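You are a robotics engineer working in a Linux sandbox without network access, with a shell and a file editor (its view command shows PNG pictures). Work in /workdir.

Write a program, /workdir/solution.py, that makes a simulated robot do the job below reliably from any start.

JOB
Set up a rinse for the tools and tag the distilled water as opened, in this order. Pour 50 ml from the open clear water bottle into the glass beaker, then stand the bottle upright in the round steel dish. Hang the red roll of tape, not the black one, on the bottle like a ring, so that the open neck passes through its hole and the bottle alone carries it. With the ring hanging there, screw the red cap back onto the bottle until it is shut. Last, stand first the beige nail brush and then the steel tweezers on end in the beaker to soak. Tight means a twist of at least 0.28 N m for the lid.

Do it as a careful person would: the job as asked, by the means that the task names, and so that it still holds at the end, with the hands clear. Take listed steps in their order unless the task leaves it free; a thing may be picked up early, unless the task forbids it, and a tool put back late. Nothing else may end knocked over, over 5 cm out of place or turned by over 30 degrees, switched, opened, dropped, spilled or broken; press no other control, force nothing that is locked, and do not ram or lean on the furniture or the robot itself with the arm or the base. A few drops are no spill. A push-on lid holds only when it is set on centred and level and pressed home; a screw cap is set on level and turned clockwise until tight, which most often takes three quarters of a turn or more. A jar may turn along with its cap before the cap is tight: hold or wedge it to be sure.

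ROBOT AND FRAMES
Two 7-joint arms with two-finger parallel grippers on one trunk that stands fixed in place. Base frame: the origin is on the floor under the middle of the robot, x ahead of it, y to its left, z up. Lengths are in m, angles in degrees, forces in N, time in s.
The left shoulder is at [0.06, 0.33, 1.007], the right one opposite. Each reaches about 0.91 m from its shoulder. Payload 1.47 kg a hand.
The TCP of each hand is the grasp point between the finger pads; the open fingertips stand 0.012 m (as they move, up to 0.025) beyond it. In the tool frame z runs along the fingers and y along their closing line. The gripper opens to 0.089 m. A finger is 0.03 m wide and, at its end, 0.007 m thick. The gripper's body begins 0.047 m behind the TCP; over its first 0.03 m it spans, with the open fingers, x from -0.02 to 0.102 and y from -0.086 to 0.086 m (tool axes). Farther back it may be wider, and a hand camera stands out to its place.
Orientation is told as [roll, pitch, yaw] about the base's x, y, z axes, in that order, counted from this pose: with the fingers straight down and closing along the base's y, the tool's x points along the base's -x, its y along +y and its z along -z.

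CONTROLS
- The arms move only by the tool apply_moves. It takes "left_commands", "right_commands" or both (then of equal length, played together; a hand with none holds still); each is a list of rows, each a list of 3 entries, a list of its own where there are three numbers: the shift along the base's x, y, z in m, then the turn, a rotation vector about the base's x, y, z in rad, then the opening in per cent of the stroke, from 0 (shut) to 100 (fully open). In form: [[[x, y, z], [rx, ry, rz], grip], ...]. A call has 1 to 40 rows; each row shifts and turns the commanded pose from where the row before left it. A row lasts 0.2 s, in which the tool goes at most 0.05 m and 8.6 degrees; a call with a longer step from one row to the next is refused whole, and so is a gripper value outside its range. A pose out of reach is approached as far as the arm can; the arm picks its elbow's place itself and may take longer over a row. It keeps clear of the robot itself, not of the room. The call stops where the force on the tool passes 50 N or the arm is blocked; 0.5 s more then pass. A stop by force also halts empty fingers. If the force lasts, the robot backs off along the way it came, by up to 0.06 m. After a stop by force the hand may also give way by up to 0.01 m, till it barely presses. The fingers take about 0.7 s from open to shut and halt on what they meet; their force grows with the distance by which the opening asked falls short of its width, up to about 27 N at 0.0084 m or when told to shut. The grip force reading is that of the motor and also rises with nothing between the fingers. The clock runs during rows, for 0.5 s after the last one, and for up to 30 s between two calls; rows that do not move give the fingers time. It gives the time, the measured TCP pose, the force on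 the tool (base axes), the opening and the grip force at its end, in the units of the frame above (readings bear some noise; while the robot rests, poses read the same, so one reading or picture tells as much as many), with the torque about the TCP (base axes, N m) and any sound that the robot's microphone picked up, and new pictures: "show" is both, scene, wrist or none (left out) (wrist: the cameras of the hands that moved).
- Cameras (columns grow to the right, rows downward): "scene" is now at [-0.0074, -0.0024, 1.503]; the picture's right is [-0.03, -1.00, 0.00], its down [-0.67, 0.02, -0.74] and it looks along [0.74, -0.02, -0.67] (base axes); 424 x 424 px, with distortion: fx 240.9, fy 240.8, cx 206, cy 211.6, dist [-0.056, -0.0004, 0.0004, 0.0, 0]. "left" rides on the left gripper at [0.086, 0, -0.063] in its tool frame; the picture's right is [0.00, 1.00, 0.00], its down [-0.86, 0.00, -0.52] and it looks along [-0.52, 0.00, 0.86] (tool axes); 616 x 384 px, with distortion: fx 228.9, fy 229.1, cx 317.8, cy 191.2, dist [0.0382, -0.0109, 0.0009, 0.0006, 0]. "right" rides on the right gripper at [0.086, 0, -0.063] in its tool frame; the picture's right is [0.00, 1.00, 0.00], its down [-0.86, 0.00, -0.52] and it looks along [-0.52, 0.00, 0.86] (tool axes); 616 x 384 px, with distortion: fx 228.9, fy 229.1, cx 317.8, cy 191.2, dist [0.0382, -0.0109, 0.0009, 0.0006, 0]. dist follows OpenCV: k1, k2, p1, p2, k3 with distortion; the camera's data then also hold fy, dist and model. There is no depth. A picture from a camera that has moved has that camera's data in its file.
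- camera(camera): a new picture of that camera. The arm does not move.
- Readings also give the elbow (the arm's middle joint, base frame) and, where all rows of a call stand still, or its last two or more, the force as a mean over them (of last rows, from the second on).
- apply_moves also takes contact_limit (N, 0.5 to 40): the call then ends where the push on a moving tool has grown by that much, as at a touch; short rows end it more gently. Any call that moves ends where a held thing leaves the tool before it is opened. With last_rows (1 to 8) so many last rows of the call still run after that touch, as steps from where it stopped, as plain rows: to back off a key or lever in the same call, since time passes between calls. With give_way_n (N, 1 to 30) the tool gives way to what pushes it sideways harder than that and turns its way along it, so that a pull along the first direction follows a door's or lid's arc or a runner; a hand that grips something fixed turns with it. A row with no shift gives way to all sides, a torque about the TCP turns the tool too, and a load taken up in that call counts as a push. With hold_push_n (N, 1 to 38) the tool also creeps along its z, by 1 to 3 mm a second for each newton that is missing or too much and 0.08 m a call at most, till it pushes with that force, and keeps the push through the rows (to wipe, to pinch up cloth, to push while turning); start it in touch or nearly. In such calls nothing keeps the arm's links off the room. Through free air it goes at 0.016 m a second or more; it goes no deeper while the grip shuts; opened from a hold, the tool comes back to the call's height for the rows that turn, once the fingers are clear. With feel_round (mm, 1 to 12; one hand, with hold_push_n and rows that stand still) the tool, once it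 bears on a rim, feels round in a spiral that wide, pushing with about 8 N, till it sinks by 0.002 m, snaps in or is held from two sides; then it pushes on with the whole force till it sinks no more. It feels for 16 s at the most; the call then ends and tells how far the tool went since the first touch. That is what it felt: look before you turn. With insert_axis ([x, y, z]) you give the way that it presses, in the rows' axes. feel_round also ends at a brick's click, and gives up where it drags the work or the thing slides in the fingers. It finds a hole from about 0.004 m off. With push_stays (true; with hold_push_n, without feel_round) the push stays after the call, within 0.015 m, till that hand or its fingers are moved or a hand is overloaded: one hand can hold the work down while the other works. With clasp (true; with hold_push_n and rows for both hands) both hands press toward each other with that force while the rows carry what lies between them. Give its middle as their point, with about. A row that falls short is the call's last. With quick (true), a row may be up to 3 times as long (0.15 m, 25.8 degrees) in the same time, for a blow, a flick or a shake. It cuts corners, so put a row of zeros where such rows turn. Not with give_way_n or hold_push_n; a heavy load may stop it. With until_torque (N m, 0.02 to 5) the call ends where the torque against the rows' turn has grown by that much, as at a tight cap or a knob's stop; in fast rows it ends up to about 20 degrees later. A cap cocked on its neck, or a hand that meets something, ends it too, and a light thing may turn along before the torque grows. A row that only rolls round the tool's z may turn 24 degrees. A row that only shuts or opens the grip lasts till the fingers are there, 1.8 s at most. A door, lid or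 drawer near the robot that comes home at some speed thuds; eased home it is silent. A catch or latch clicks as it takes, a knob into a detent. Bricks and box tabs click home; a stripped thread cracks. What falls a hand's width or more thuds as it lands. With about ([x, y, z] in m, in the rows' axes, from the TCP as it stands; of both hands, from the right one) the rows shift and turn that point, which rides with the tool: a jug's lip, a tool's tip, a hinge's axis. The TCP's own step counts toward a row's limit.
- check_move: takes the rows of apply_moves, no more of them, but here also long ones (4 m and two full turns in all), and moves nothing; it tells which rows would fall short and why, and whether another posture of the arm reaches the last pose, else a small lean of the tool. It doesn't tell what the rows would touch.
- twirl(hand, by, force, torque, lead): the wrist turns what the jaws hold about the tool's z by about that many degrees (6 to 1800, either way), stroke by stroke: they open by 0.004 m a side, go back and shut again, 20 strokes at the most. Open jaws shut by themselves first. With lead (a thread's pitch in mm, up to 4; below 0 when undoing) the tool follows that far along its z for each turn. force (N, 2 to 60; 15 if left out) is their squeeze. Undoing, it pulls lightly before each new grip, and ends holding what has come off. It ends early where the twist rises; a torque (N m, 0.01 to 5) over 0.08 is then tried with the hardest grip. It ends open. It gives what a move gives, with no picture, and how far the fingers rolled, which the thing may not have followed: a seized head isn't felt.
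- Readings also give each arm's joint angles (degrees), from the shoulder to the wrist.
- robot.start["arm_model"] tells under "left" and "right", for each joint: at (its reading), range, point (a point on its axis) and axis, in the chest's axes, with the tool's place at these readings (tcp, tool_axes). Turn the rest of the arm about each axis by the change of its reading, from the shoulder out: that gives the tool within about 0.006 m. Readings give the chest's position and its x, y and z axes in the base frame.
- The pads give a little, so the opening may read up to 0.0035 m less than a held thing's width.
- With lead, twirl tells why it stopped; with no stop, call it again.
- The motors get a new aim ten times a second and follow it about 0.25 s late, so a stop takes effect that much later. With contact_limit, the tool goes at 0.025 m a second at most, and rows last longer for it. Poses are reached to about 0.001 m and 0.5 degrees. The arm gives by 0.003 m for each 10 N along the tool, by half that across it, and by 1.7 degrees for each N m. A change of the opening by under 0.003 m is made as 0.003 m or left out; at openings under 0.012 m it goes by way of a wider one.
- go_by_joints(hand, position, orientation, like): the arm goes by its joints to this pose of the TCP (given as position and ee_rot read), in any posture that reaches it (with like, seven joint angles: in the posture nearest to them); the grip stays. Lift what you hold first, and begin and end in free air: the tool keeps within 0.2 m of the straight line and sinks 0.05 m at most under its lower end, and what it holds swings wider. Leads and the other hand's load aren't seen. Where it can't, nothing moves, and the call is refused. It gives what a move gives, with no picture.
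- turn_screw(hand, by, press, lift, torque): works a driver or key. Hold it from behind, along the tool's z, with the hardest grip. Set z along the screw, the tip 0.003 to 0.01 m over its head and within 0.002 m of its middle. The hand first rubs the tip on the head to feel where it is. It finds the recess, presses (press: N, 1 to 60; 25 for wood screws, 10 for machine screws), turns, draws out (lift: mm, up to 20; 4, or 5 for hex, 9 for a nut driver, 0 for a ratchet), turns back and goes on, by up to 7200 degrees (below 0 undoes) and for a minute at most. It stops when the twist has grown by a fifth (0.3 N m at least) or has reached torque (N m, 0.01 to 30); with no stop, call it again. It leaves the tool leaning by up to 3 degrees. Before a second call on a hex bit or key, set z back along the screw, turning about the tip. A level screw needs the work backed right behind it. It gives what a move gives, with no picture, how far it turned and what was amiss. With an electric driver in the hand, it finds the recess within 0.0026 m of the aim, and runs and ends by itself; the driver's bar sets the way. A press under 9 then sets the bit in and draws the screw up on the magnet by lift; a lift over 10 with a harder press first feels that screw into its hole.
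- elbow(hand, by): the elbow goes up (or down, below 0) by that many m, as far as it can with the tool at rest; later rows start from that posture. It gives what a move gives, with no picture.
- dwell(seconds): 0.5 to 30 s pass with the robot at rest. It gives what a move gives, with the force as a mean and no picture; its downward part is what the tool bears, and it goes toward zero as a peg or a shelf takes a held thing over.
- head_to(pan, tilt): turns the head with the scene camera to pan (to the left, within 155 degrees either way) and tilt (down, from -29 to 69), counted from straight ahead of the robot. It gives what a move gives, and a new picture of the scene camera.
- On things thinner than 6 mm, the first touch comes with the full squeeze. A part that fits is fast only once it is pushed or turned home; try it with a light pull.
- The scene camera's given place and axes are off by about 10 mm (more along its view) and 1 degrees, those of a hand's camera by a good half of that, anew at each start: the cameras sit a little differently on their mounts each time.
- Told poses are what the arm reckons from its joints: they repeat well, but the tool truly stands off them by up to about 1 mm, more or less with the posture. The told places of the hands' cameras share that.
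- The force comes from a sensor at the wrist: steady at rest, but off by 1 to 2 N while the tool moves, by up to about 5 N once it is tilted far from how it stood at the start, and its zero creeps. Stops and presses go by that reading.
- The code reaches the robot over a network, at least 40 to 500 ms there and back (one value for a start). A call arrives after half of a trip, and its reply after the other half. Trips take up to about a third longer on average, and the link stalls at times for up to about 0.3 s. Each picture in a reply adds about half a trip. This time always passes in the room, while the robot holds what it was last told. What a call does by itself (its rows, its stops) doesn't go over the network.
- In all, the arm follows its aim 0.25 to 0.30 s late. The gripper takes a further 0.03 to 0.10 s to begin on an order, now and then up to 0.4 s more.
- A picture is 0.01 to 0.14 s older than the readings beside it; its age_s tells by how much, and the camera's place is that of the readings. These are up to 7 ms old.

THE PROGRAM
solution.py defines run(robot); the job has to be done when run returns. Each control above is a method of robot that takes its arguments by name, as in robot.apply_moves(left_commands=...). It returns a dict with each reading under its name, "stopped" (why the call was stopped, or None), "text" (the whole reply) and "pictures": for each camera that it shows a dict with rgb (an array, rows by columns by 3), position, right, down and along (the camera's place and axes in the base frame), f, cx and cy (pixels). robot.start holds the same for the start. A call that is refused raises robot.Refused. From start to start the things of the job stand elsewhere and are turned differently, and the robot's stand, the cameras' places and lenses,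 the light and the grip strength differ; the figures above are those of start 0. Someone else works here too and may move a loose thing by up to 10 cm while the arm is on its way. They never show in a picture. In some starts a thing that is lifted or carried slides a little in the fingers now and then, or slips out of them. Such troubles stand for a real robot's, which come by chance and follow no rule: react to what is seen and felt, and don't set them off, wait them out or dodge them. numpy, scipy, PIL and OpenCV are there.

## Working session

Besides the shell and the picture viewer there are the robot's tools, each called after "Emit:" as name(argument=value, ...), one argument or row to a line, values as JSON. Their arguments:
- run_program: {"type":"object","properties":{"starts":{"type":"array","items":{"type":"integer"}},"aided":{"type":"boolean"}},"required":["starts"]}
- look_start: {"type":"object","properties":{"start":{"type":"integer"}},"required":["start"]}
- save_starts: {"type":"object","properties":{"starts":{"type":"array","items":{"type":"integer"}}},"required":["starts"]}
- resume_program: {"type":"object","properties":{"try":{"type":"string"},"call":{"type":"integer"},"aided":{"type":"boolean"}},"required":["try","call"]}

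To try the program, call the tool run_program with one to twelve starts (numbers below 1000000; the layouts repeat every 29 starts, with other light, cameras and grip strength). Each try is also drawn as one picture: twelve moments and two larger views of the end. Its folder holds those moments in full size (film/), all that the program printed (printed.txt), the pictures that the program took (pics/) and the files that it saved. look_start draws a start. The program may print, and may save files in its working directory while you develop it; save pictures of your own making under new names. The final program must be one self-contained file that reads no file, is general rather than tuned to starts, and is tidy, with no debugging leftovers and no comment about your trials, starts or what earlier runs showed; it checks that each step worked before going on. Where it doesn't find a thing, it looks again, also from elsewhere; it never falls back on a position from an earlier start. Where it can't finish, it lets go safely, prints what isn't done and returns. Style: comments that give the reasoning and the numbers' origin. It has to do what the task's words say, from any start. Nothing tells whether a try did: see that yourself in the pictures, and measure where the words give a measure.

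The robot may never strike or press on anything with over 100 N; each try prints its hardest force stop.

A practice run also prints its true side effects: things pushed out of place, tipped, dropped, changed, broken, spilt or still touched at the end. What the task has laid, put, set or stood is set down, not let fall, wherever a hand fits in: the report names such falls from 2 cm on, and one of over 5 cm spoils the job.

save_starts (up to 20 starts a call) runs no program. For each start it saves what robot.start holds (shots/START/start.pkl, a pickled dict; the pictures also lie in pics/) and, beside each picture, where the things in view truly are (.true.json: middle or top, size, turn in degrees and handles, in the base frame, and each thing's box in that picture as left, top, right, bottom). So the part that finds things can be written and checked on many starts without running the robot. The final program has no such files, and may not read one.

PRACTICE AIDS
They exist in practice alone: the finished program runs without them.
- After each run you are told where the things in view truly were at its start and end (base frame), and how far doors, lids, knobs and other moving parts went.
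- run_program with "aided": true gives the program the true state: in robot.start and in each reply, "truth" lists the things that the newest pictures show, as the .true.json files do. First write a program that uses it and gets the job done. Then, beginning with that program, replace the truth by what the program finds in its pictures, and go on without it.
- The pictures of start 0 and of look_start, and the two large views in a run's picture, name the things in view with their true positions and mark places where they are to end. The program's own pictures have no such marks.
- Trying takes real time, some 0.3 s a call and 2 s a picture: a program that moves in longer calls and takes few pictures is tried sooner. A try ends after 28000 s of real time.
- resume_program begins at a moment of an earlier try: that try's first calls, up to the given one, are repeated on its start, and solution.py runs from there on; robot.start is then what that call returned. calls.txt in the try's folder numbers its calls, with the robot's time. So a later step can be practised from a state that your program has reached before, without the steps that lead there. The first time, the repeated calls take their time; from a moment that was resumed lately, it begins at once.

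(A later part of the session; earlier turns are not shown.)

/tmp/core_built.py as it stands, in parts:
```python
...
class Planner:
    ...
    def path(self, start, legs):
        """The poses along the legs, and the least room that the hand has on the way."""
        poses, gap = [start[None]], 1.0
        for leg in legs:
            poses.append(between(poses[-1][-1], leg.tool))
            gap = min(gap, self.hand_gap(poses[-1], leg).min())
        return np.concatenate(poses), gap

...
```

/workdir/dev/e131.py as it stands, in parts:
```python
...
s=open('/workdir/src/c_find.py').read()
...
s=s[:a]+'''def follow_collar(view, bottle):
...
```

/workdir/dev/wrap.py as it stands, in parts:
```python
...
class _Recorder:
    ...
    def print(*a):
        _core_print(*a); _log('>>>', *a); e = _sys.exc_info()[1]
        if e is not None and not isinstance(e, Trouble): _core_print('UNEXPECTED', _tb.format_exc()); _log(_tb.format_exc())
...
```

View /workdir/v/a.png

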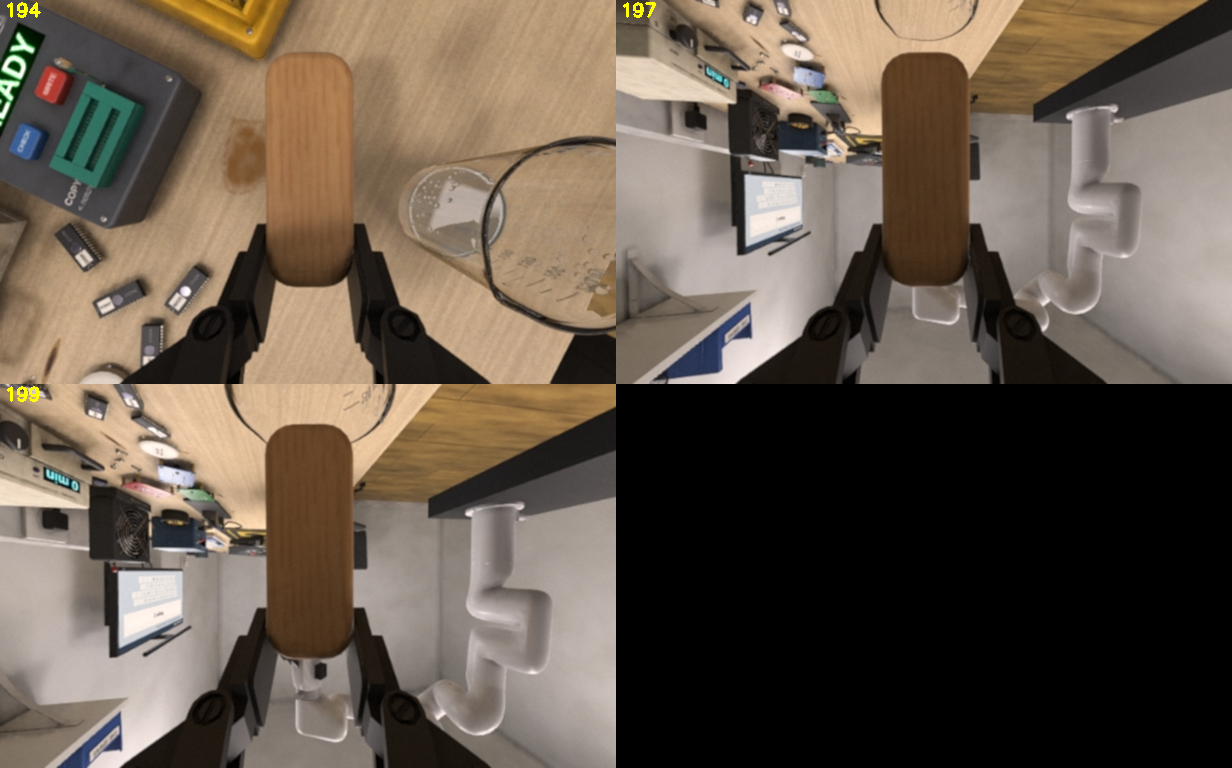

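```bash
cd /workdir/dev; export OMP_NUM_THREADS=1; cat > t158.py <<'E'
from core import *
import re
for d in sorted(glob.glob('/workdir/runs/0[23]*')):
    n=int(d.split('/')[-1][:3])
    if n<20 or not os.path.exists(d+'/log.txt'): continue
    L=[l for l in open(d+'/log.txt') if l[:1].isdigit() and 'soak_brush/soak/' in l and ' r (' in l]
    I=[i for i,l in enumerate(L) if l.split()[2].endswith('soak/touch')]
    if not I: continue
    i=I[-1]; f=lambda l:(float(re.search(r'\(.*?,.*?,(.*?)\)',l)[1]),float(re.search(r' w([\d.]+)',l)[1]),float(re.search(r'F\[.*?,.*?,(.*?)\]',l)[1]))
    a=f(L[i-1]); S=[f(l) for l in L[i:]]
    print(d[-12:],re.search(r'x\^[\d.]+',L[i])[0],f'h={S[0][0]-a[0]+110:.1f} F0={a[2]}',' '.join(f'[{s[0]-S[0][0]:+.0f} w{s[1]} {s[2]-a[2]:+.1f}]' for s in S))
E
python3 t158.py | sort -k2,2 | cut -c1-220; sed -n '/^class Hand/,/^GRIPS/p' ../src/e_hand.py
```

```text
030_start343 x^1.5 h=17.5 F0=-1.1 [+0 w35.6 +0.2] [+1 w35.6 -0.1] [+1 w41.8 +0.5] [+1 w41.8 +0.7] [+59 w41.8 +0.3]
031_start345 x^1.5 h=17.9 F0=2.4 [+0 w35.5 +0.4] [+3 w35.5 +0.1] [+3 w40.3 +0.8] [+3 w40.3 +0.7] [+61 w40.3 +0.8]
033_start372 x^1.6 h=19.4 F0=-0.5 [+0 w35.5 +1.2] [+1 w35.5 +0.3] [+1 w40.5 +0.9] [+1 w40.5 +0.9] [+59 w40.8 +0.8]
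029_start323 x^1.8 h=20.7 F0=0.2 [+0 w36.0 +0.6] [+1 w36.0 +0.1] [+2 w41.6 +0.8] [+2 w41.6 +0.7] [+60 w41.6 +0.7]
031_start353 x^1.8 h=19.8 F0=-0.5 [+0 w36.0 +0.7] [+2 w36.0 +0.1] [+2 w41.8 +1.0] [+2 w41.8 +1.1] [+59 w41.8 +0.4]
032_start352 x^1.8 h=17.7 F0=-0.5 [+0 w35.7 +1.1] [+1 w35.7 -0.5] [+2 w41.5 +0.3] [+2 w41.5 +0.3] [+59 w41.5 +0.3]
033_start371 x^1.8 h=19.6 F0=0.2 [+0 w35.6 +0.2] [+1 w35.6 +0.0] [+1 w41.6 +1.6] [+1 w41.6 +1.8] [+60 w41.6 +0.4]
030_start342 x^1.9 h=21.3 F0=-0.8 [+0 w35.7 +1.1] [+1 w35.7 +0.1] [+1 w41.6 +0.7] [+1 w41.6 +0.6] [+59 w41.6 +0.7]
031_start343 x^1.9 h=39.7 F0=-0.5 [+0 w0.0 -0.1]
033_start374 x^1.9 h=17.6 F0=-0.4 [+0 w35.7 +0.5] [+2 w35.7 +0.2] [+2 w41.5 +0.9] [+2 w41.5 +1.0] [+59 w41.5 +0.7]
020_start252 x^132.0 h=11.3 F0=-0.2 [+0 w36.1 +0.7] [+4 w36.1 -0.2] [+4 w41.2 +0.4] [+4 w41.2 +0.4] [+109 w41.2 +0.0]
027_start310 x^132.1 h=10.7 F0=0.0 [+0 w36.0 +1.2] [+4 w36.0 +0.1] [+4 w41.3 +0.7] [+4 w41.3 +0.6] [+109 w41.3 +0.4]
030_start339 x^132.2 h=12.3 F0=-0.2 [+0 w36.0 +1.0] [+4 w36.0 +0.1] [+4 w41.3 +0.9] [+4 w41.3 +0.9] [+108 w41.3 +0.4]
033_start368 x^132.3 h=11.3 F0=0.0 [+0 w36.1 +0.8] [+5 w36.1 -0.1] [+5 w41.1 +0.6] [+5 w41.1 +0.6] [+109 w41.1 +0.3]
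030_start336 x^139.4 h=10.4 F0=-0.9 [+0 w36.0 +0.9] [+5 w36.0 -0.1] [+5 w41.1 +0.4] [+5 w41.1 +0.2] [+104 w41.1 +0.3]
031_start336 x^139.7 h=10.8 F0=-0.9 [+0 w36.0 +0.3] [+4 w36.0 -0.2] [+5 w41.1 +0.1] [+5 w41.1 +0.4] [+103 w41.1 +0.6]
032_start357 x^139.7 h=9.1 F0=-1.1 [+0 w36.0 +0.9] [+4 w36.0 -0.3] [+4 w41.2 +0.1] [+4 w41.2 +0.2] [+103 w41.2 +0.2]
020_start253 x^139.8 h=10.0 F0=-1.0 [+0 w35.9 +0.9] [+4 w35.9 -0.1] [+4 w41.3 +0.3] [+4 w41.3 +0.3] [+103 w41.3 +0.4]
029_start326 x^139.8 h=12.3 F0=-0.6 [+0 w36.0 +0.9] [+4 w36.0 +0.0] [+4 w41.3 +0.5] [+4 w41.3 +0.5] [+104 w41.3 +0.2]
031_start352 x^139.8 h=3.1 F0=-0.4 [+0 w34.1 +0.3] [+6 w34.1 -0.4] [+6 w38.4 -0.4] [+6 w38.4 -0.4] [+105 w39.1 +0.2]
032_start359 x^139.8 h=10.9 F0=0.1 [+0 w36.0 +0.7] [+4 w36.0 -0.2] [+4 w40.8 +0.4] [+4 w40.8 +0.3] [+104 w40.8 +0.4]
032_start362 x^139.8 h=10.0 F0=-0.2 [+0 w36.0 +1.3] [+4 w36.0 +0.0] [+4 w40.8 +0.6] [+4 w40.8 +0.5] [+103 w41.2 +0.4]
029_start333 x^139.9 h=8.5 F0=0.2 [+0 w36.0 +0.7] [+4 w36.0 -0.3] [+4 w41.1 +0.3] [+4 w41.1 +0.4] [+103 w41.1 +0.1]
030_start325 x^139.9 h=11.0 F0=-1.6 [+0 w36.0 +0.6] [+4 w36.0 -0.4] [+4 w40.7 +0.2] [+4 w40.7 +0.3] [+104 w41.2 +0.7]
021_start259 x^140.0 h=11.1 F0=-1.1 [+0 w35.9 +1.3] [+5 w35.9 +0.2] [+4 w41.1 +0.5] [+4 w41.1 +0.7] [+103 w41.1 +0.3]
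029_start260 x^140.0 h=7.2 F0=-0.3 [+0 w36.0 +0.0] [+6 w36.0 -0.3] [+6 w41.2 +0.3] [+6 w41.2 +0.2] [+104 w41.2 +0.1]
029_start331 x^140.0 h=9.2 F0=-0.4 [+0 w35.9 +0.9] [+4 w35.9 -0.2] [+4 w41.1 +0.4] [+4 w41.1 +0.4] [+104 w41.1 +0.2]
032_start363 x^140.0 h=6.0 F0=-0.8 [+0 w35.9 +0.3] [+4 w35.9 -0.2] [+4 w41.2 +0.4] [+4 w41.2 +0.4] [+102 w40.9 +0.2]
033_start365 x^140.0 h=11.5 F0=-1.2 [+0 w36.0 +1.5] [+4 w36.0 -0.4] [+4 w40.8 +0.2] [+4 w40.8 +0.2] [+103 w41.1 +0.4]
025_start301 x^140.1 h=9.5 F0=-1.0 [+0 w36.1 +0.5] [+4 w36.1 +0.0] [+4 w41.2 +0.4] [+4 w41.2 +0.6] [+103 w41.2 +0.5]
030_start334 x^140.1 h=11.2 F0=-0.7 [+0 w36.1 +1.3] [+4 w36.1 +0.0] [+4 w41.2 +0.5] [+4 w41.2 +0.6] [+103 w41.2 +0.3]
031_start354 x^140.1 h=11.2 F0=-0.5 [+0 w36.1 +0.7] [+4 w36.1 -0.1] [+4 w41.0 +0.3] [+4 w41.0 +0.4] [+103 w41.0 +0.4]
032_start356 x^140.1 h=5.6 F0=-0.4 [+0 w36.0 +0.4] [+6 w36.0 +0.0] [+6 w41.3 +0.6] [+6 w41.3 +0.8] [+105 w41.3 +0.5]
020_start248 x^140.2 h=11.3 F0=0.2 [+0 w36.0 +1.1] [+4 w36.0 +0.1] [+4 w40.9 +0.6] [+4 w40.9 +0.6] [+103 w40.9 +0.0]
020_start249 x^140.2 h=11.5 F0=-2.7 [+0 w36.0 +1.5] [+4 w36.0 +0.6] [+4 w41.2 +1.2] [+4 w41.2 +1.1] [+103 w41.2 +0.9]
021_start261 x^140.2 h=10.5 F0=-0.7 [+0 w36.4 -0.4] [+4 w36.4 -1.6] [+5 w38.0 -1.6] [+5 w36.4 +0.3] [+13 w36.4 -0.1] [+13 w42.0 +0.3] [+13 w42.0 +0.4] [+112 w42.0 +0.4]
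025_start302 x^140.2 h=13.7 F0=0.1 [+0 w36.0 +1.4] [+4 w36.0 +0.1] [+5 w40.8 +0.4] [+5 w40.8 +0.6] [+104 w40.8 +0.9]
031_start347 x^140.2 h=9.5 F0=0.1 [+0 w35.9 -0.1] [+4 w35.9 -0.2] [+4 w41.3 +0.2] [+4 w41.3 +0.4] [+103 w41.3 +0.5]
031_start348 x^140.2 h=7.8 F0=0.4 [+0 w36.0 +0.0] [+6 w36.0 -0.3] [+6 w41.3 +0.2] [+6 w41.3 +0.2] [+104 w41.3 +0.2]
029_start327 x^140.3 h=10.3 F0=-1.3 [+0 w35.9 +1.4] [+5 w35.9 +0.2] [+4 w41.3 +1.0] [+5 w41.3 +0.8] [+103 w41.3 +0.5]
029_start328 x^140.3 h=10.1 F0=0.2 [+0 w36.0 +0.9] [+4 w36.0 -0.6] [+4 w41.2 +0.0] [+4 w41.2 +0.0] [+103 w41.2 +0.0]
029_start330 x^140.3 h=10.3 F0=0.4 [+0 w36.1 +0.9] [+4 w36.1 -0.2] [+4 w40.9 +0.3] [+4 w40.9 +0.2] [+102 w40.9 +0.0]
032_start355 x^140.3 h=10.0 F0=0.1 [+0 w36.0 +1.1] [+4 w36.0 +0.2] [+4 w41.2 +0.7] [+4 w41.2 +0.7] [+102 w41.2 +0.4]
030_start335 x^140.4 h=10.5 F0=-0.3 [+0 w35.9 +1.0] [+4 w35.9 +0.2] [+4 w41.1 +0.6] [+4 w41.1 +0.6] [+102 w41.1 +1.0]
033_start364 x^140.4 h=10.0 F0=-0.9 [+0 w33.9 +0.7] [+4 w33.9 -0.1] [+4 w39.3 +0.5] [+4 w39.3 +0.6] [+103 w38.7 +0.5]
032_start360 x^140.5 h=10.9 F0=1.1 [+0 w36.0 +0.8] [+4 w36.0 +0.0] [+5 w41.2 +0.4] [+4 w41.2 +0.5] [+102 w41.2 +0.4]
027_start309 x^149.5 h=10.9 F0=-0.9 [+0 w35.9 +1.0] [+4 w35.9 +0.3] [+4 w40.8 +0.8] [+4 w40.8 +0.8] [+95 w40.8 +1.1]
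030_start338 x^149.7 h=10.0 F0=0.7 [+0 w36.4 +1.2] [+4 w36.4 -0.1] [+4 w42.0 +0.0] [+4 w42.0 +0.3] [+95 w42.0 +0.7]
032_start361 x^149.7 h=6.5 F0=-0.4 [+0 w36.0 +0.9] [+6 w36.0 +0.1] [+6 w40.9 +0.3] [+6 w40.9 +0.4] [+96 w40.9 +0.4]
021_start260 x^149.8 h=12.3 F0=-0.7 [+0 w36.0 +1.3] [+4 w36.0 +0.2] [+4 w41.2 +0.4] [+4 w41.2 +0.4] [+94 w41.2 +0.7]
025_start303 x^149.8 h=6.4 F0=-0.2 [+0 w36.0 +1.2] [+5 w36.0 +0.0] [+5 w40.8 +0.4] [+5 w40.8 +0.3] [+96 w40.8 +1.1]
033_start367 x^149.8 h=9.6 F0=-0.1 [+0 w36.0 -0.1] [+5 w36.0 -1.6] [+5 w37.2 -1.5] [+5 w36.0 +0.5] [+13 w36.0 -1.6] [+13 w37.6 -1.6] [+13 w36.0 +0.6] [+21 w36.0 -1.6] [+21 w37.6 -1.4] [+21 w36.0 +0.6] [+21 w37.6 -1.3] [+
030_start341 x^150.1 h=6.4 F0=-0.7 [+0 w36.0 +1.5] [+4 w36.0 +0.2] [+4 w40.9 +0.8] [+4 w40.9 +0.7] [+94 w40.9 +0.7]
020_start251 x^150.2 h=8.8 F0=1.0 [+0 w36.0 +0.5] [+5 w36.0 -0.5] [+5 w41.1 +0.0] [+5 w41.1 +0.1] [+95 w41.1 +0.4]
029_start332 x^150.2 h=9.1 F0=-0.8 [+0 w36.0 +0.4] [+5 w36.0 +0.1] [+5 w41.0 +0.6] [+5 w41.0 +0.7] [+95 w41.0 +0.3]
031_start346 x^150.3 h=9.9 F0=-0.5 [+0 w35.9 +1.0] [+4 w35.9 +0.0] [+4 w41.0 +0.5] [+4 w41.0 +0.5] [+94 w41.0 +0.5]
031_start349 x^150.3 h=7.7 F0=0.3 [+0 w35.9 +0.3] [+5 w35.9 +0.2] [+5 w41.1 +0.8] [+5 w41.1 +0.8] [+95 w41.1 +0.6]
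020_start254 x^17.5 h=11.7 F0=0.6 [+0 w35.7 +0.9] [+4 w35.7 +0.2] [+4 w40.7 +0.7] [+4 w40.7 +0.7] [+83 w40.7 +0.6]
027_start308 x^17.6 h=15.2 F0=0.0 [+0 w35.6 +0.4] [+4 w35.6 -0.2] [+4 w40.7 +0.4] [+4 w40.7 +0.4] [+82 w40.7 +0.2]
032_start358 x^17.7 h=14.7 F0=-2.2 [+0 w35.5 +1.1] [+4 w35.5 +0.3] [+4 w41.0 +0.6] [+4 w41.0 +0.7] [+81 w41.0 +0.5]
029_start329 x^17.8 h=14.8 F0=0.1 [+0 w36.0 +0.4] [+3 w36.0 -0.3] [+3 w41.5 +0.4] [+3 w41.5 +0.3] [+82 w41.5 +0.7]
027_start311 x^17.9 h=16.5 F0=-1.9 [+0 w36.0 +0.6] [+3 w36.0 +0.2] [+4 w41.5 +0.7] [+4 w41.5 +0.7] [+82 w41.5 +0.8]
030_start337 x^18.0 h=15.6 F0=-0.5 [+0 w35.5 +0.7] [+4 w35.5 +0.2] [+4 w41.0 +0.8] [+4 w41.0 +0.8] [+82 w41.0 -0.1]
033_start358 x^18.0 h=13.7 F0=-2.3 [+0 w35.9 +0.6] [+4 w35.9 +0.0] [+4 w41.7 +0.9] [+4 w41.7 +0.8] [+82 w41.7 +0.9]
031_start350 x^18.1 h=13.6 F0=-0.8 [+0 w35.9 +0.8] [+4 w35.9 +0.3] [+4 w41.6 +0.9] [+4 w41.6 +1.1] [+82 w41.6 +0.8]
033_start366 x^18.3 h=12.6 F0=-0.9 [+0 w36.1 +0.8] [+4 w36.1 -0.1] [+4 w41.6 +0.5] [+4 w41.6 +0.5] [+84 w41.6 +0.8]
020_start250 x^2.0 h=12.9 F0=-0.1 [+0 w36.0 +1.1] [+0 w36.0 -0.1] [+1 w41.6 +0.5] [+1 w41.6 +0.6] [+59 w41.6 +0.5]
021_start258 x^2.0 h=16.5 F0=-1.1 [+0 w35.7 +1.3] [+2 w35.7 +0.3] [+2 w41.7 +0.6] [+2 w41.7 +0.6] [+60 w41.7 +0.7]
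029_start324 x^2.0 h=19.5 F0=-0.2 [+0 w36.0 +1.2] [+2 w36.0 +0.2] [+2 w40.0 +0.9] [+2 w40.0 +0.8] [+64 w40.4 +0.4]
032_start351 x^2.0 h=20.4 F0=0.2 [+0 w35.6 +0.9] [+1 w35.6 +0.4] [+1 w41.6 +0.8] [+1 w41.6 +0.7] [+59 w41.6 +0.5]
031_start351 x^2.2 h=20.6 F0=0.1 [+0 w35.6 +1.4] [+0 w35.6 +0.1] [+0 w41.6 +0.7] [+0 w41.6 +0.8] [+58 w41.6 +0.6]
032_start343 x^2.4 h=17.1 F0=-0.7 [+0 w35.6 +1.1] [+1 w35.6 +0.3] [+1 w41.8 +0.7] [+1 w41.8 +0.4] [+58 w41.8 +0.4]
033_start370 x^22.3 h=13.8 F0=-0.7 [+0 w35.6 +1.2] [+4 w35.6 +0.2] [+4 w40.9 +0.8] [+4 w40.9 +0.7] [+87 w40.9 +0.7]
033_start373 x^7.5 h=15.5 F0=-0.9 [+0 w35.5 +1.4] [+2 w35.5 +0.5] [+2 w40.3 +1.1] [+2 w40.3 +1.0] [+70 w40.3 +1.1]
020_start257 x^7.9 h=17.3 F0=-0.7 [+0 w35.7 +0.7] [+2 w35.7 +0.0] [+3 w41.5 +0.4] [+3 w41.5 +0.5] [+71 w41.5 +0.8]
030_start344 x^8.1 h=15.8 F0=-1.8 [+0 w35.5 +1.0] [+2 w35.5 +0.2] [+2 w40.5 +0.9] [+2 w40.5 +0.8] [+71 w40.8 +0.6]
030_start340 x^8.2 h=16.1 F0=0.1 [+0 w35.6 +0.6] [+2 w35.6 +0.1] [+2 w40.4 +0.7] [+2 w40.4 +0.6] [+71 w40.4 +0.6]
033_start369 x^8.4 h=13.7 F0=-1.5 [+0 w35.5 +1.2] [+2 w35.5 +0.0] [+3 w40.5 +0.5] [+3 w40.5 +0.4] [+71 w40.5 +0.1]
class Hand:
    """One arm with its gripper and its camera, and what it holds."""

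    def __init__(self, cell, name):
        self.cell, self.name = cell, name
        self.arm, self.eye = Arm(cell.readings, name), Eye()
        self.opening = STROKE    # as last asked for
        self.holds = None        # the kind of thing that it carries
        self.grasp = None        # that thing's pose in tool axes
        self.way_out = []        # the poses that lead back from close work into free air

    def read(self, key):
        return np.array(self.cell.readings[f'{self.name}_{key}'])

    @property
    def tool(self):
        return pose(self.read('position'), from_angles(self.read('ee_rot')))

    @property
    def width(self):
        return float(self.read('gripper_width'))

    @property
    def posture(self):
        return np.radians(self.read('joint angles'))

    @property
    def thing(self):
        return self.tool @ self.grasp

    @property
    def load(self):
        return placed(self.grasp, np.array(self.holds.spheres)) if self.holds else NO_SPHERES

    @property
    def spheres(self):
        """All of the arm, without its load."""
        return np.vstack([placed(self.tool, np.vstack([PALM, finger_spheres(self.width)])),
                          self.arm.links(self.posture)])

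    def carrying(self, place):
        """The tool's pose that puts the held thing in this place."""
        return place @ inverse(self.grasp)

    def leg(self, tool, near=()):
        return Leg(tool, self.width if self.holds else self.opening, self.load, near)

    def upright(self, axis, azimuth):
        """Axes for the held thing: upright, and turned to give a tool axis this bearing."""
        return turn(UP, azimuth - bearing(inverse(self.grasp)[:3, axis]))

    def command(self, control, **arguments):
        """Call a control that moves the arm, and see that the load is still there afterwards."""
        reply = self.cell.call(control, **arguments)
        grip = GRIPS.get(self.holds)
        if grip and self.width < max(grip.width - 2 * grip.tolerance, 0.001):
            self.cell.slipped(self)
        return reply

    def play(self, rows, **options):
        """Play rows, 40 to a call. Returns why they were stopped, or None."""
        for first in range(0, len(rows), 40):
            reply = self.command('apply_moves', **{f'{self.name}_commands': rows[first:first + 40]},
                                 **options)
            if reply['stopped']:
                return reply['stopped']
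        return None

    def move(self, *poses, opening=None, **pace):
        """Move in straight lines through free air."""
        if opening is not None:
            self.opening = opening
        poses = poses or [self.tool]
        stopped = self.play(rows_through([self.tool, *poses], self.opening, **pace))
        shift, spin = difference(self.tool, poses[-1])
        if stopped or np.linalg.norm(shift) > 0.008 or np.linalg.norm(spin) > 0.06:
            raise Trouble(f'the {self.name} hand did not get there: {stopped or "out of reach"}')

    def touch(self, target, force=2, step=0.002):
        """Move toward a pose until something pushes back. Returns how far short that was."""
        way = unit(difference(self.tool, target)[0])
        self.play(rows_through([self.tool, target], self.opening, step), contact_limit=force)
        return difference(self.tool, target)[0] @ way

    def can_reach(self, poses):
        rows = rows_through([self.tool, *poses], self.opening, step=9, degrees=360)
        try:
            reply = self.cell.call('check_move', **{f'{self.name}_commands': rows})
        except Refusal:
            return False
        return f'{self.name} hand would fall short' not in reply

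    def seize(self, kind):
        """Shut the fingers, and make sure by their width that they have the thing."""
        self.move(opening=0)
        if abs(self.width - GRIPS[kind].width) > GRIPS[kind].tolerance:
            found = self.width
            self.move(opening=GRIPS[kind].opening)
            raise Trouble(f'the fingers shut to {found * 1000:.0f} mm, not on the {kind.name}')

    def release(self, opening):
        self.holds = None
        self.move(opening=opening)

    def back_out(self):
        poses, self.way_out = self.way_out, []
        if poses:
            self.move(*poses, step=0.025, degrees=5)

    def view(self, reply):
        return View(reply['pictures'][self.name], self.eye, self.tool, self.width)

    def look(self):
        """Take a picture, and see in it how the load now lies in the fingers."""
        view = self.view(self.cell.call('camera', camera=self.name))
        if self.holds is BOTTLE:
            self.follow_bottle(view)
        elif self.holds and self.holds.outlines:
            self.follow_outline(view)
        return view

    def follow_outline(self, view):
        """Between two flat pads a thing can only slide, and turn about their closing line.

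        A turn can look much like a slide, so the slide wins unless the turn fits clearly better.
        """
        guise, before, pads = self.cell.guise(self.holds), self.thing, self.tool @ pose(0.012 * UP)
        tries = [(before, 0, 0, 0), (before, 0.005, 0, 0.2), (before, 0.005, 0.1, 0)]
        tries += [(shifted(pads, -drop * UP) @ pose(axes=turn(Y, swing)) @ inverse(pads) @ before,
                   0.005, 0.1, -abs(swing) / 200) for drop in (0.004, 0.012) for swing in range(-24, 25, 8)]
        fits = [(fit(looks, [view], guess, np.array([slide, slide / 5, slide, 0, pitch, 0]), pads, 0.008),
                 bonus) for looks in (BRUSH_ON_SIDE if guise in BRUSH_ON_SIDE else [guise])
                for guess, slide, pitch, bonus in tries]
        (place, support), _ = max(fits, key=lambda f: f[0][1] + f[1])
        if support > 0.4:
            self.grasp = inverse(self.tool) @ place
            if lean(inverse(before) @ place) > 12:
                raise Loose(f'the {self.holds.name} has swung round in the fingers')

    def follow_bottle(self, view):
        """It can slide far without any change of width, until it swivels by its shoulder."""
        place = follow_collar(view, self.thing)
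        if lean(place) < 20:                      # when it is tilted, the water hides the label's edge
            place = follow_label(view, place)
        axis, foot = (inverse(self.tool) @ place)[:3, 2:].T * [1, 0, 1]  # the pads keep it in their plane
        self.grasp = pose(foot, axes_from(axis, UP))
        if inverse(self.grasp)[2, 3] > SHOULDER_H - 0.005:
            raise Loose('the bottle has slid down in the fingers')

    def weight(self):
        """The load of a level tool in N, good to some 0.05 N.

        It is taken from the torque about the wrist's sensor, as the force's zero jumps three times
        as much whenever the arm moves.
        """
        weights = []
        for _ in range(4):
            self.command('dwell', seconds=0.5)
            along = self.tool[:3, 2]
            torque = self.read('torque') + np.cross(LEVER * along, self.read('ft_force'))
            weights.append(torque @ np.cross(UP, along) / LEVER)
        return np.mean(weights)


@dataclass
class Grip:
    """How a kind of thing is taken."""
    opening: float           # of the fingers on their way to it
    width: float             # what they read once shut on it: its size less the pads' give
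    tolerance: float
    stages: tuple            # where the hand stops to look: (back along the tool, up)
    lift: float = 0.055      # enough to clear the clutter


GRIPS = {BOTTLE: Grip(STROKE, 0.0704, 0.005, ((0.11, 0.13), (0.09, 0.04), (0.06, 0)), 0.12),
```

```bash
cd /workdir; grep -n "def \|^class " src/f_job.py; wc -l src/*.py
```

```text
14:def first_drop(weight):
25:def gauge(view, beaker):
42:def likelihood(error, spread):
47:class Stream:
55:    def __init__(self, onset):
63:    def mean(self, values):
67:    def amount(self):
70:    def begin(self):
75:    def to_come(self, tilt):
78:    def tilt_for(self, more):
82:    def seconds_for(self, more, tilt):
86:    def ran(self, tilt, seconds):
90:    def weighed(self, loss):
93:    def gauged(self, reading):
114:class Job(Cell):
117:    def __init__(self, robot):
124:    def dish_poses(self, azimuth):
130:    def within_reach(self, dish):
140:    def draw_dish_near(self):
165:    def take_bottle(self):
171:        def then(tool):
184:    def spout(self, azimuth, tilt, back=0.0):
199:    def pour(self):
209:        def lead_in(azimuth):
225:    def fill(self, azimuth, tilts):
254:    def let_run(self, azimuth, rest, more):
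267:    def stand_bottle(self):
271:        def seen(view):
284:    def set_in_dish(self):
309:    def deliver(self, hand, kind, opening, *way_out):
315:    def on_neck(self, azimuth, height, back=0.0):
321:    def bring_to_neck(self, lowest, roll=0):
331:    def lower_on_neck(self, azimuth, seat):
340:    def hang_tape(self):
356:    def see_ring(self, view):
366:    def screw_cap(self):
383:    def set_cap(self, azimuth):
396:    def tighten(self):
408:    def hold_bottle(self):
421:    def on_end(self, size, azimuth, offset, height):
429:    def soak(self, kind, size, grasps, offset, play):
461:    def open_in_beaker(self, opening):
473:    def soak_brush(self):
487:    def see_brush(self, view):
499:    def soak_tweezers(self):
516:    def clear_hands(self):
520:    def recover(self, regrasp):
531:def persist(job, name, step):
547:def run(robot):
   150 src/a_base.py
   287 src/b_camera.py
   472 src/c_find.py
   354 src/d_arm.py
   652 src/e_hand.py
   560 src/f_job.py
  2475 total
```

```bash
cd /workdir; sed -n '/def on_end/,$p' src/f_job.py
```

```text
    def on_end(self, size, azimuth, offset, height):
        """The right tool's pose with its load upended, the free end this far over the beaker's floor."""
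        hand = self.right
        free = -np.sign(inverse(hand.grasp)[0, 3])
        axes = axes_from(heading(azimuth), -free * UP)
        end = self.places[BEAKER][:3, 3] + offset + (BEAKER_FLOOR + height) * UP
        return hand.carrying(pose(end - axes @ [free * size[0] / 2, 0, size[2] / 2], axes))

    def soak(self, kind, size, grasps, offset, play):
        """Stand a tool in the beaker, `offset(azimuth)` from its axis, and open by `play`."""
        hand, over = self.right, BEAKER_H + 0.015
        self.take(hand, kind, grasps)
        self.where(BEAKER)
        self.park(self.left)
        options = []
        for azimuth in range(0, 360, 20):
            above, inside = (self.on_end(size, azimuth, offset(azimuth), h) for h in (over, 0.01))
            # A camera below the fingers sees all of the rim from a little way back and up; one
            # above them has to look past them.
            shifts = ([0.06 * heading(azimuth) + 0.05 * UP] if above[2, 0] < 0 else
                      [0.09 * heading(azimuth) + side * 0.12 * above[:3, 1] for side in (1, -1)])
            legs = [hand.leg(above), hand.leg(inside, (BEAKER,)),
                    Leg(backed(inside, 0.06, 0.06), hand.width + play, near=(BEAKER,))]
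            options += [Option([hand.leg(shifted(above, shift)), *legs], 0, azimuth) for shift in shifts]
        azimuth = self.go(hand, options, 'to the beaker').note
        self.confirm(BEAKER, hand.look(), trust=0.5)
        hand.move(self.on_end(size, azimuth, offset(azimuth), over), step=0.025)
        hand.way_out, opening = [hand.tool], hand.width + play
        with suppress(Slipped):                   # it may well drop into the beaker; a look will tell
            hand.look()
            # The brush is hardly longer than the beaker is deep, so a finger meets the rim while its
            # end is still 1 to 2 cm over the floor. The tweezers reach the floor.
            height = hand.touch(self.on_end(size, azimuth, offset(azimuth), -0.008), step=0.004) - 0.008
            if not -0.007 < height < 0.024:
                raise Loose(f'the {kind.name} did not come down to the floor of the beaker')
            self.open_in_beaker(opening)
        self.standing = (inverse(self.places[BEAKER]) @ self.on_end(size, azimuth, offset(azimuth), 0)
                         @ hand.grasp)
        self.deliver(hand, kind, opening, backed(hand.tool, 0.04, 0.01), backed(hand.tool, 0.06, 0.06))

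    def open_in_beaker(self, opening):
        """Where the fingers reach into the beaker, they first rise to have room to open."""
        hand = self.right
        fingers = placed(hand.tool, finger_spheres(hand.width))
        inside = BENCH + BEAKER_H - (fingers[:, 2] - fingers[:, 3]).min()
        for rise in (0.001 + 0.3 * max(inside, 0), 0.008, 0.008):
            hand.move(shifted(hand.tool, rise * UP))
            hand.move(opening=opening)
            if hand.width > opening - 0.0015:
                break
            hand.move(opening=0)                  # wedged in the rim, they would lift the beaker

    def soak_brush(self):
        if NAIL_BRUSH not in self.delivered:
            if not self.right.holds:
                self.where(NAIL_BRUSH)
            ways = [(0.7, 72, -1, 0.024), (0.9, 82, -1, 0.022), (1.1, 92, -1, 0.021)]
            if self.guise(NAIL_BRUSH) is not BRUSH_ON_BACK:    # there, only steep fingers reach its wood
                ways += [(0, 50, 1, 0.027), (0.2, 42, 1, 0.027), (0.2, 60, 1, 0.026)]
            grasps = [(cost, end_grasp(NAIL_BRUSH, BRUSH[0], end, tilt, camera, depth, 0.003))
                      for end in (1, -1) for cost, tilt, camera, depth in ways]
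            # Its bristles go near the wall, which leaves room behind its flat back.
            self.soak(NAIL_BRUSH, BRUSH, grasps, lambda azimuth: -0.004 * heading(azimuth), play=0.0055)
        self.verify(NAIL_BRUSH, self.right, shifted(self.where(BEAKER), BEAKER_H * UP), self.see_brush,
                    'the nail brush is not standing in the beaker', from_here=False)

    def see_brush(self, view):
        """Whether the brush stands in the beaker. Also finds the widest room beside it."""
        beaker = self.confirm(BEAKER, view)
        place, support = fit(self.guise(NAIL_BRUSH), [view], beaker @ self.standing,
                             np.array([0.001, 0.006, 0.006, 0.2, 0.08, 0.08]), slack=0.012)
        if support > 0.4:
            spots = circle(0.022)
            lines = apply(inverse(place) @ beaker, spots[:, None] + np.outer([0.005, BEAKER_H], UP))
            outside = np.maximum(abs(lines - BRUSH[2] / 2 * UP) - BRUSH / 2, 0)
            self.gap = spots[np.argmax(np.linalg.norm(outside, axis=2).min(1))]
        return support > 0.4

    def soak_tweezers(self):
        if STEEL_TWEEZERS not in self.delivered:
            # They lie only 9 mm high, so the fingertips go right down to the bench.
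            grasps = [(cost, end_grasp(STEEL_TWEEZERS, TWEEZERS[0], -1, tilt, camera, 0.021, 0.0005))
                      for cost, tilt, camera in ((0, 90, -1), (0.4, 80, -1), (0.6, 100, -1), (1, 70, -1),
                                                 (1.5, 60, 1))]
            self.soak(STEEL_TWEEZERS, TWEEZERS, grasps, lambda azimuth: self.gap, play=0.018)
        # They were felt on the beaker's floor, but hardly show there; on the bench they would.
        view = self.watch(self.right, self.where(BEAKER)[:3, 3] + BEAKER_H * UP, (0.2, 0.26), 10)
        beaker = self.confirm(BEAKER, view)
        for guise in GUISES[STEEL_TWEEZERS]:
            fallen = find(guise, [view], beaker[:2, 3] + [[-0.16], [0.16]])
            if fallen is not None and apart(fallen, beaker) > 0.06:
                self.delivered.discard(STEEL_TWEEZERS)
                self.lose(STEEL_TWEEZERS, fallen)
                raise Trouble('the tweezers have fallen beside the beaker')

    def clear_hands(self):
        for hand in self.hands:
            self.park(hand)

    def recover(self, regrasp):
        """Bring both hands back into free air. The left goes first, as it works above the right."""
        for hand in self.hands:
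            if not hand.holds and hand.opening == 0:
                hand.release(min(hand.width + 0.02, STROKE))
            hand.back_out()
        for hand in self.hands:
            if hand.holds and regrasp:
                self.put_down(hand)


def persist(job, name, step):
    """Try a step up to nine times. A load is taken anew if it is loose, and at every third failure."""
    loose = False
    for failures in range(9):
        try:
            job.whim, regrasp, loose = 0.25 * max(failures - 1, 0), loose or failures % 3 == 0, False
            if failures:
                job.recover(regrasp)
            step()
            return True
        except Exception as trouble:              # whatever it is, the hands have to be cleared
            loose = isinstance(trouble, Loose)
            print(f'{name}: {trouble}')
    return False


def run(robot):
    job = Job(robot)
    steps = [('look the bench over', job.survey),
             ('pour 50 ml into the beaker', job.pour),
             ('stand the bottle in the dish', job.stand_bottle),
             ('hang the red tape on the bottle', job.hang_tape),
             ('screw the cap on', job.screw_cap),
             ('stand the nail brush in the beaker', job.soak_brush),
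             ('stand the tweezers in the beaker', job.soak_tweezers)]
    while steps and persist(job, *steps[0]):
        steps.pop(0)
    persist(job, 'let go', lambda: job.recover(regrasp=True))
    persist(job, 'take the hands away', job.clear_hands)
    print('not done: ' + '; '.join(name for name, _ in steps) if steps else 'done')
```

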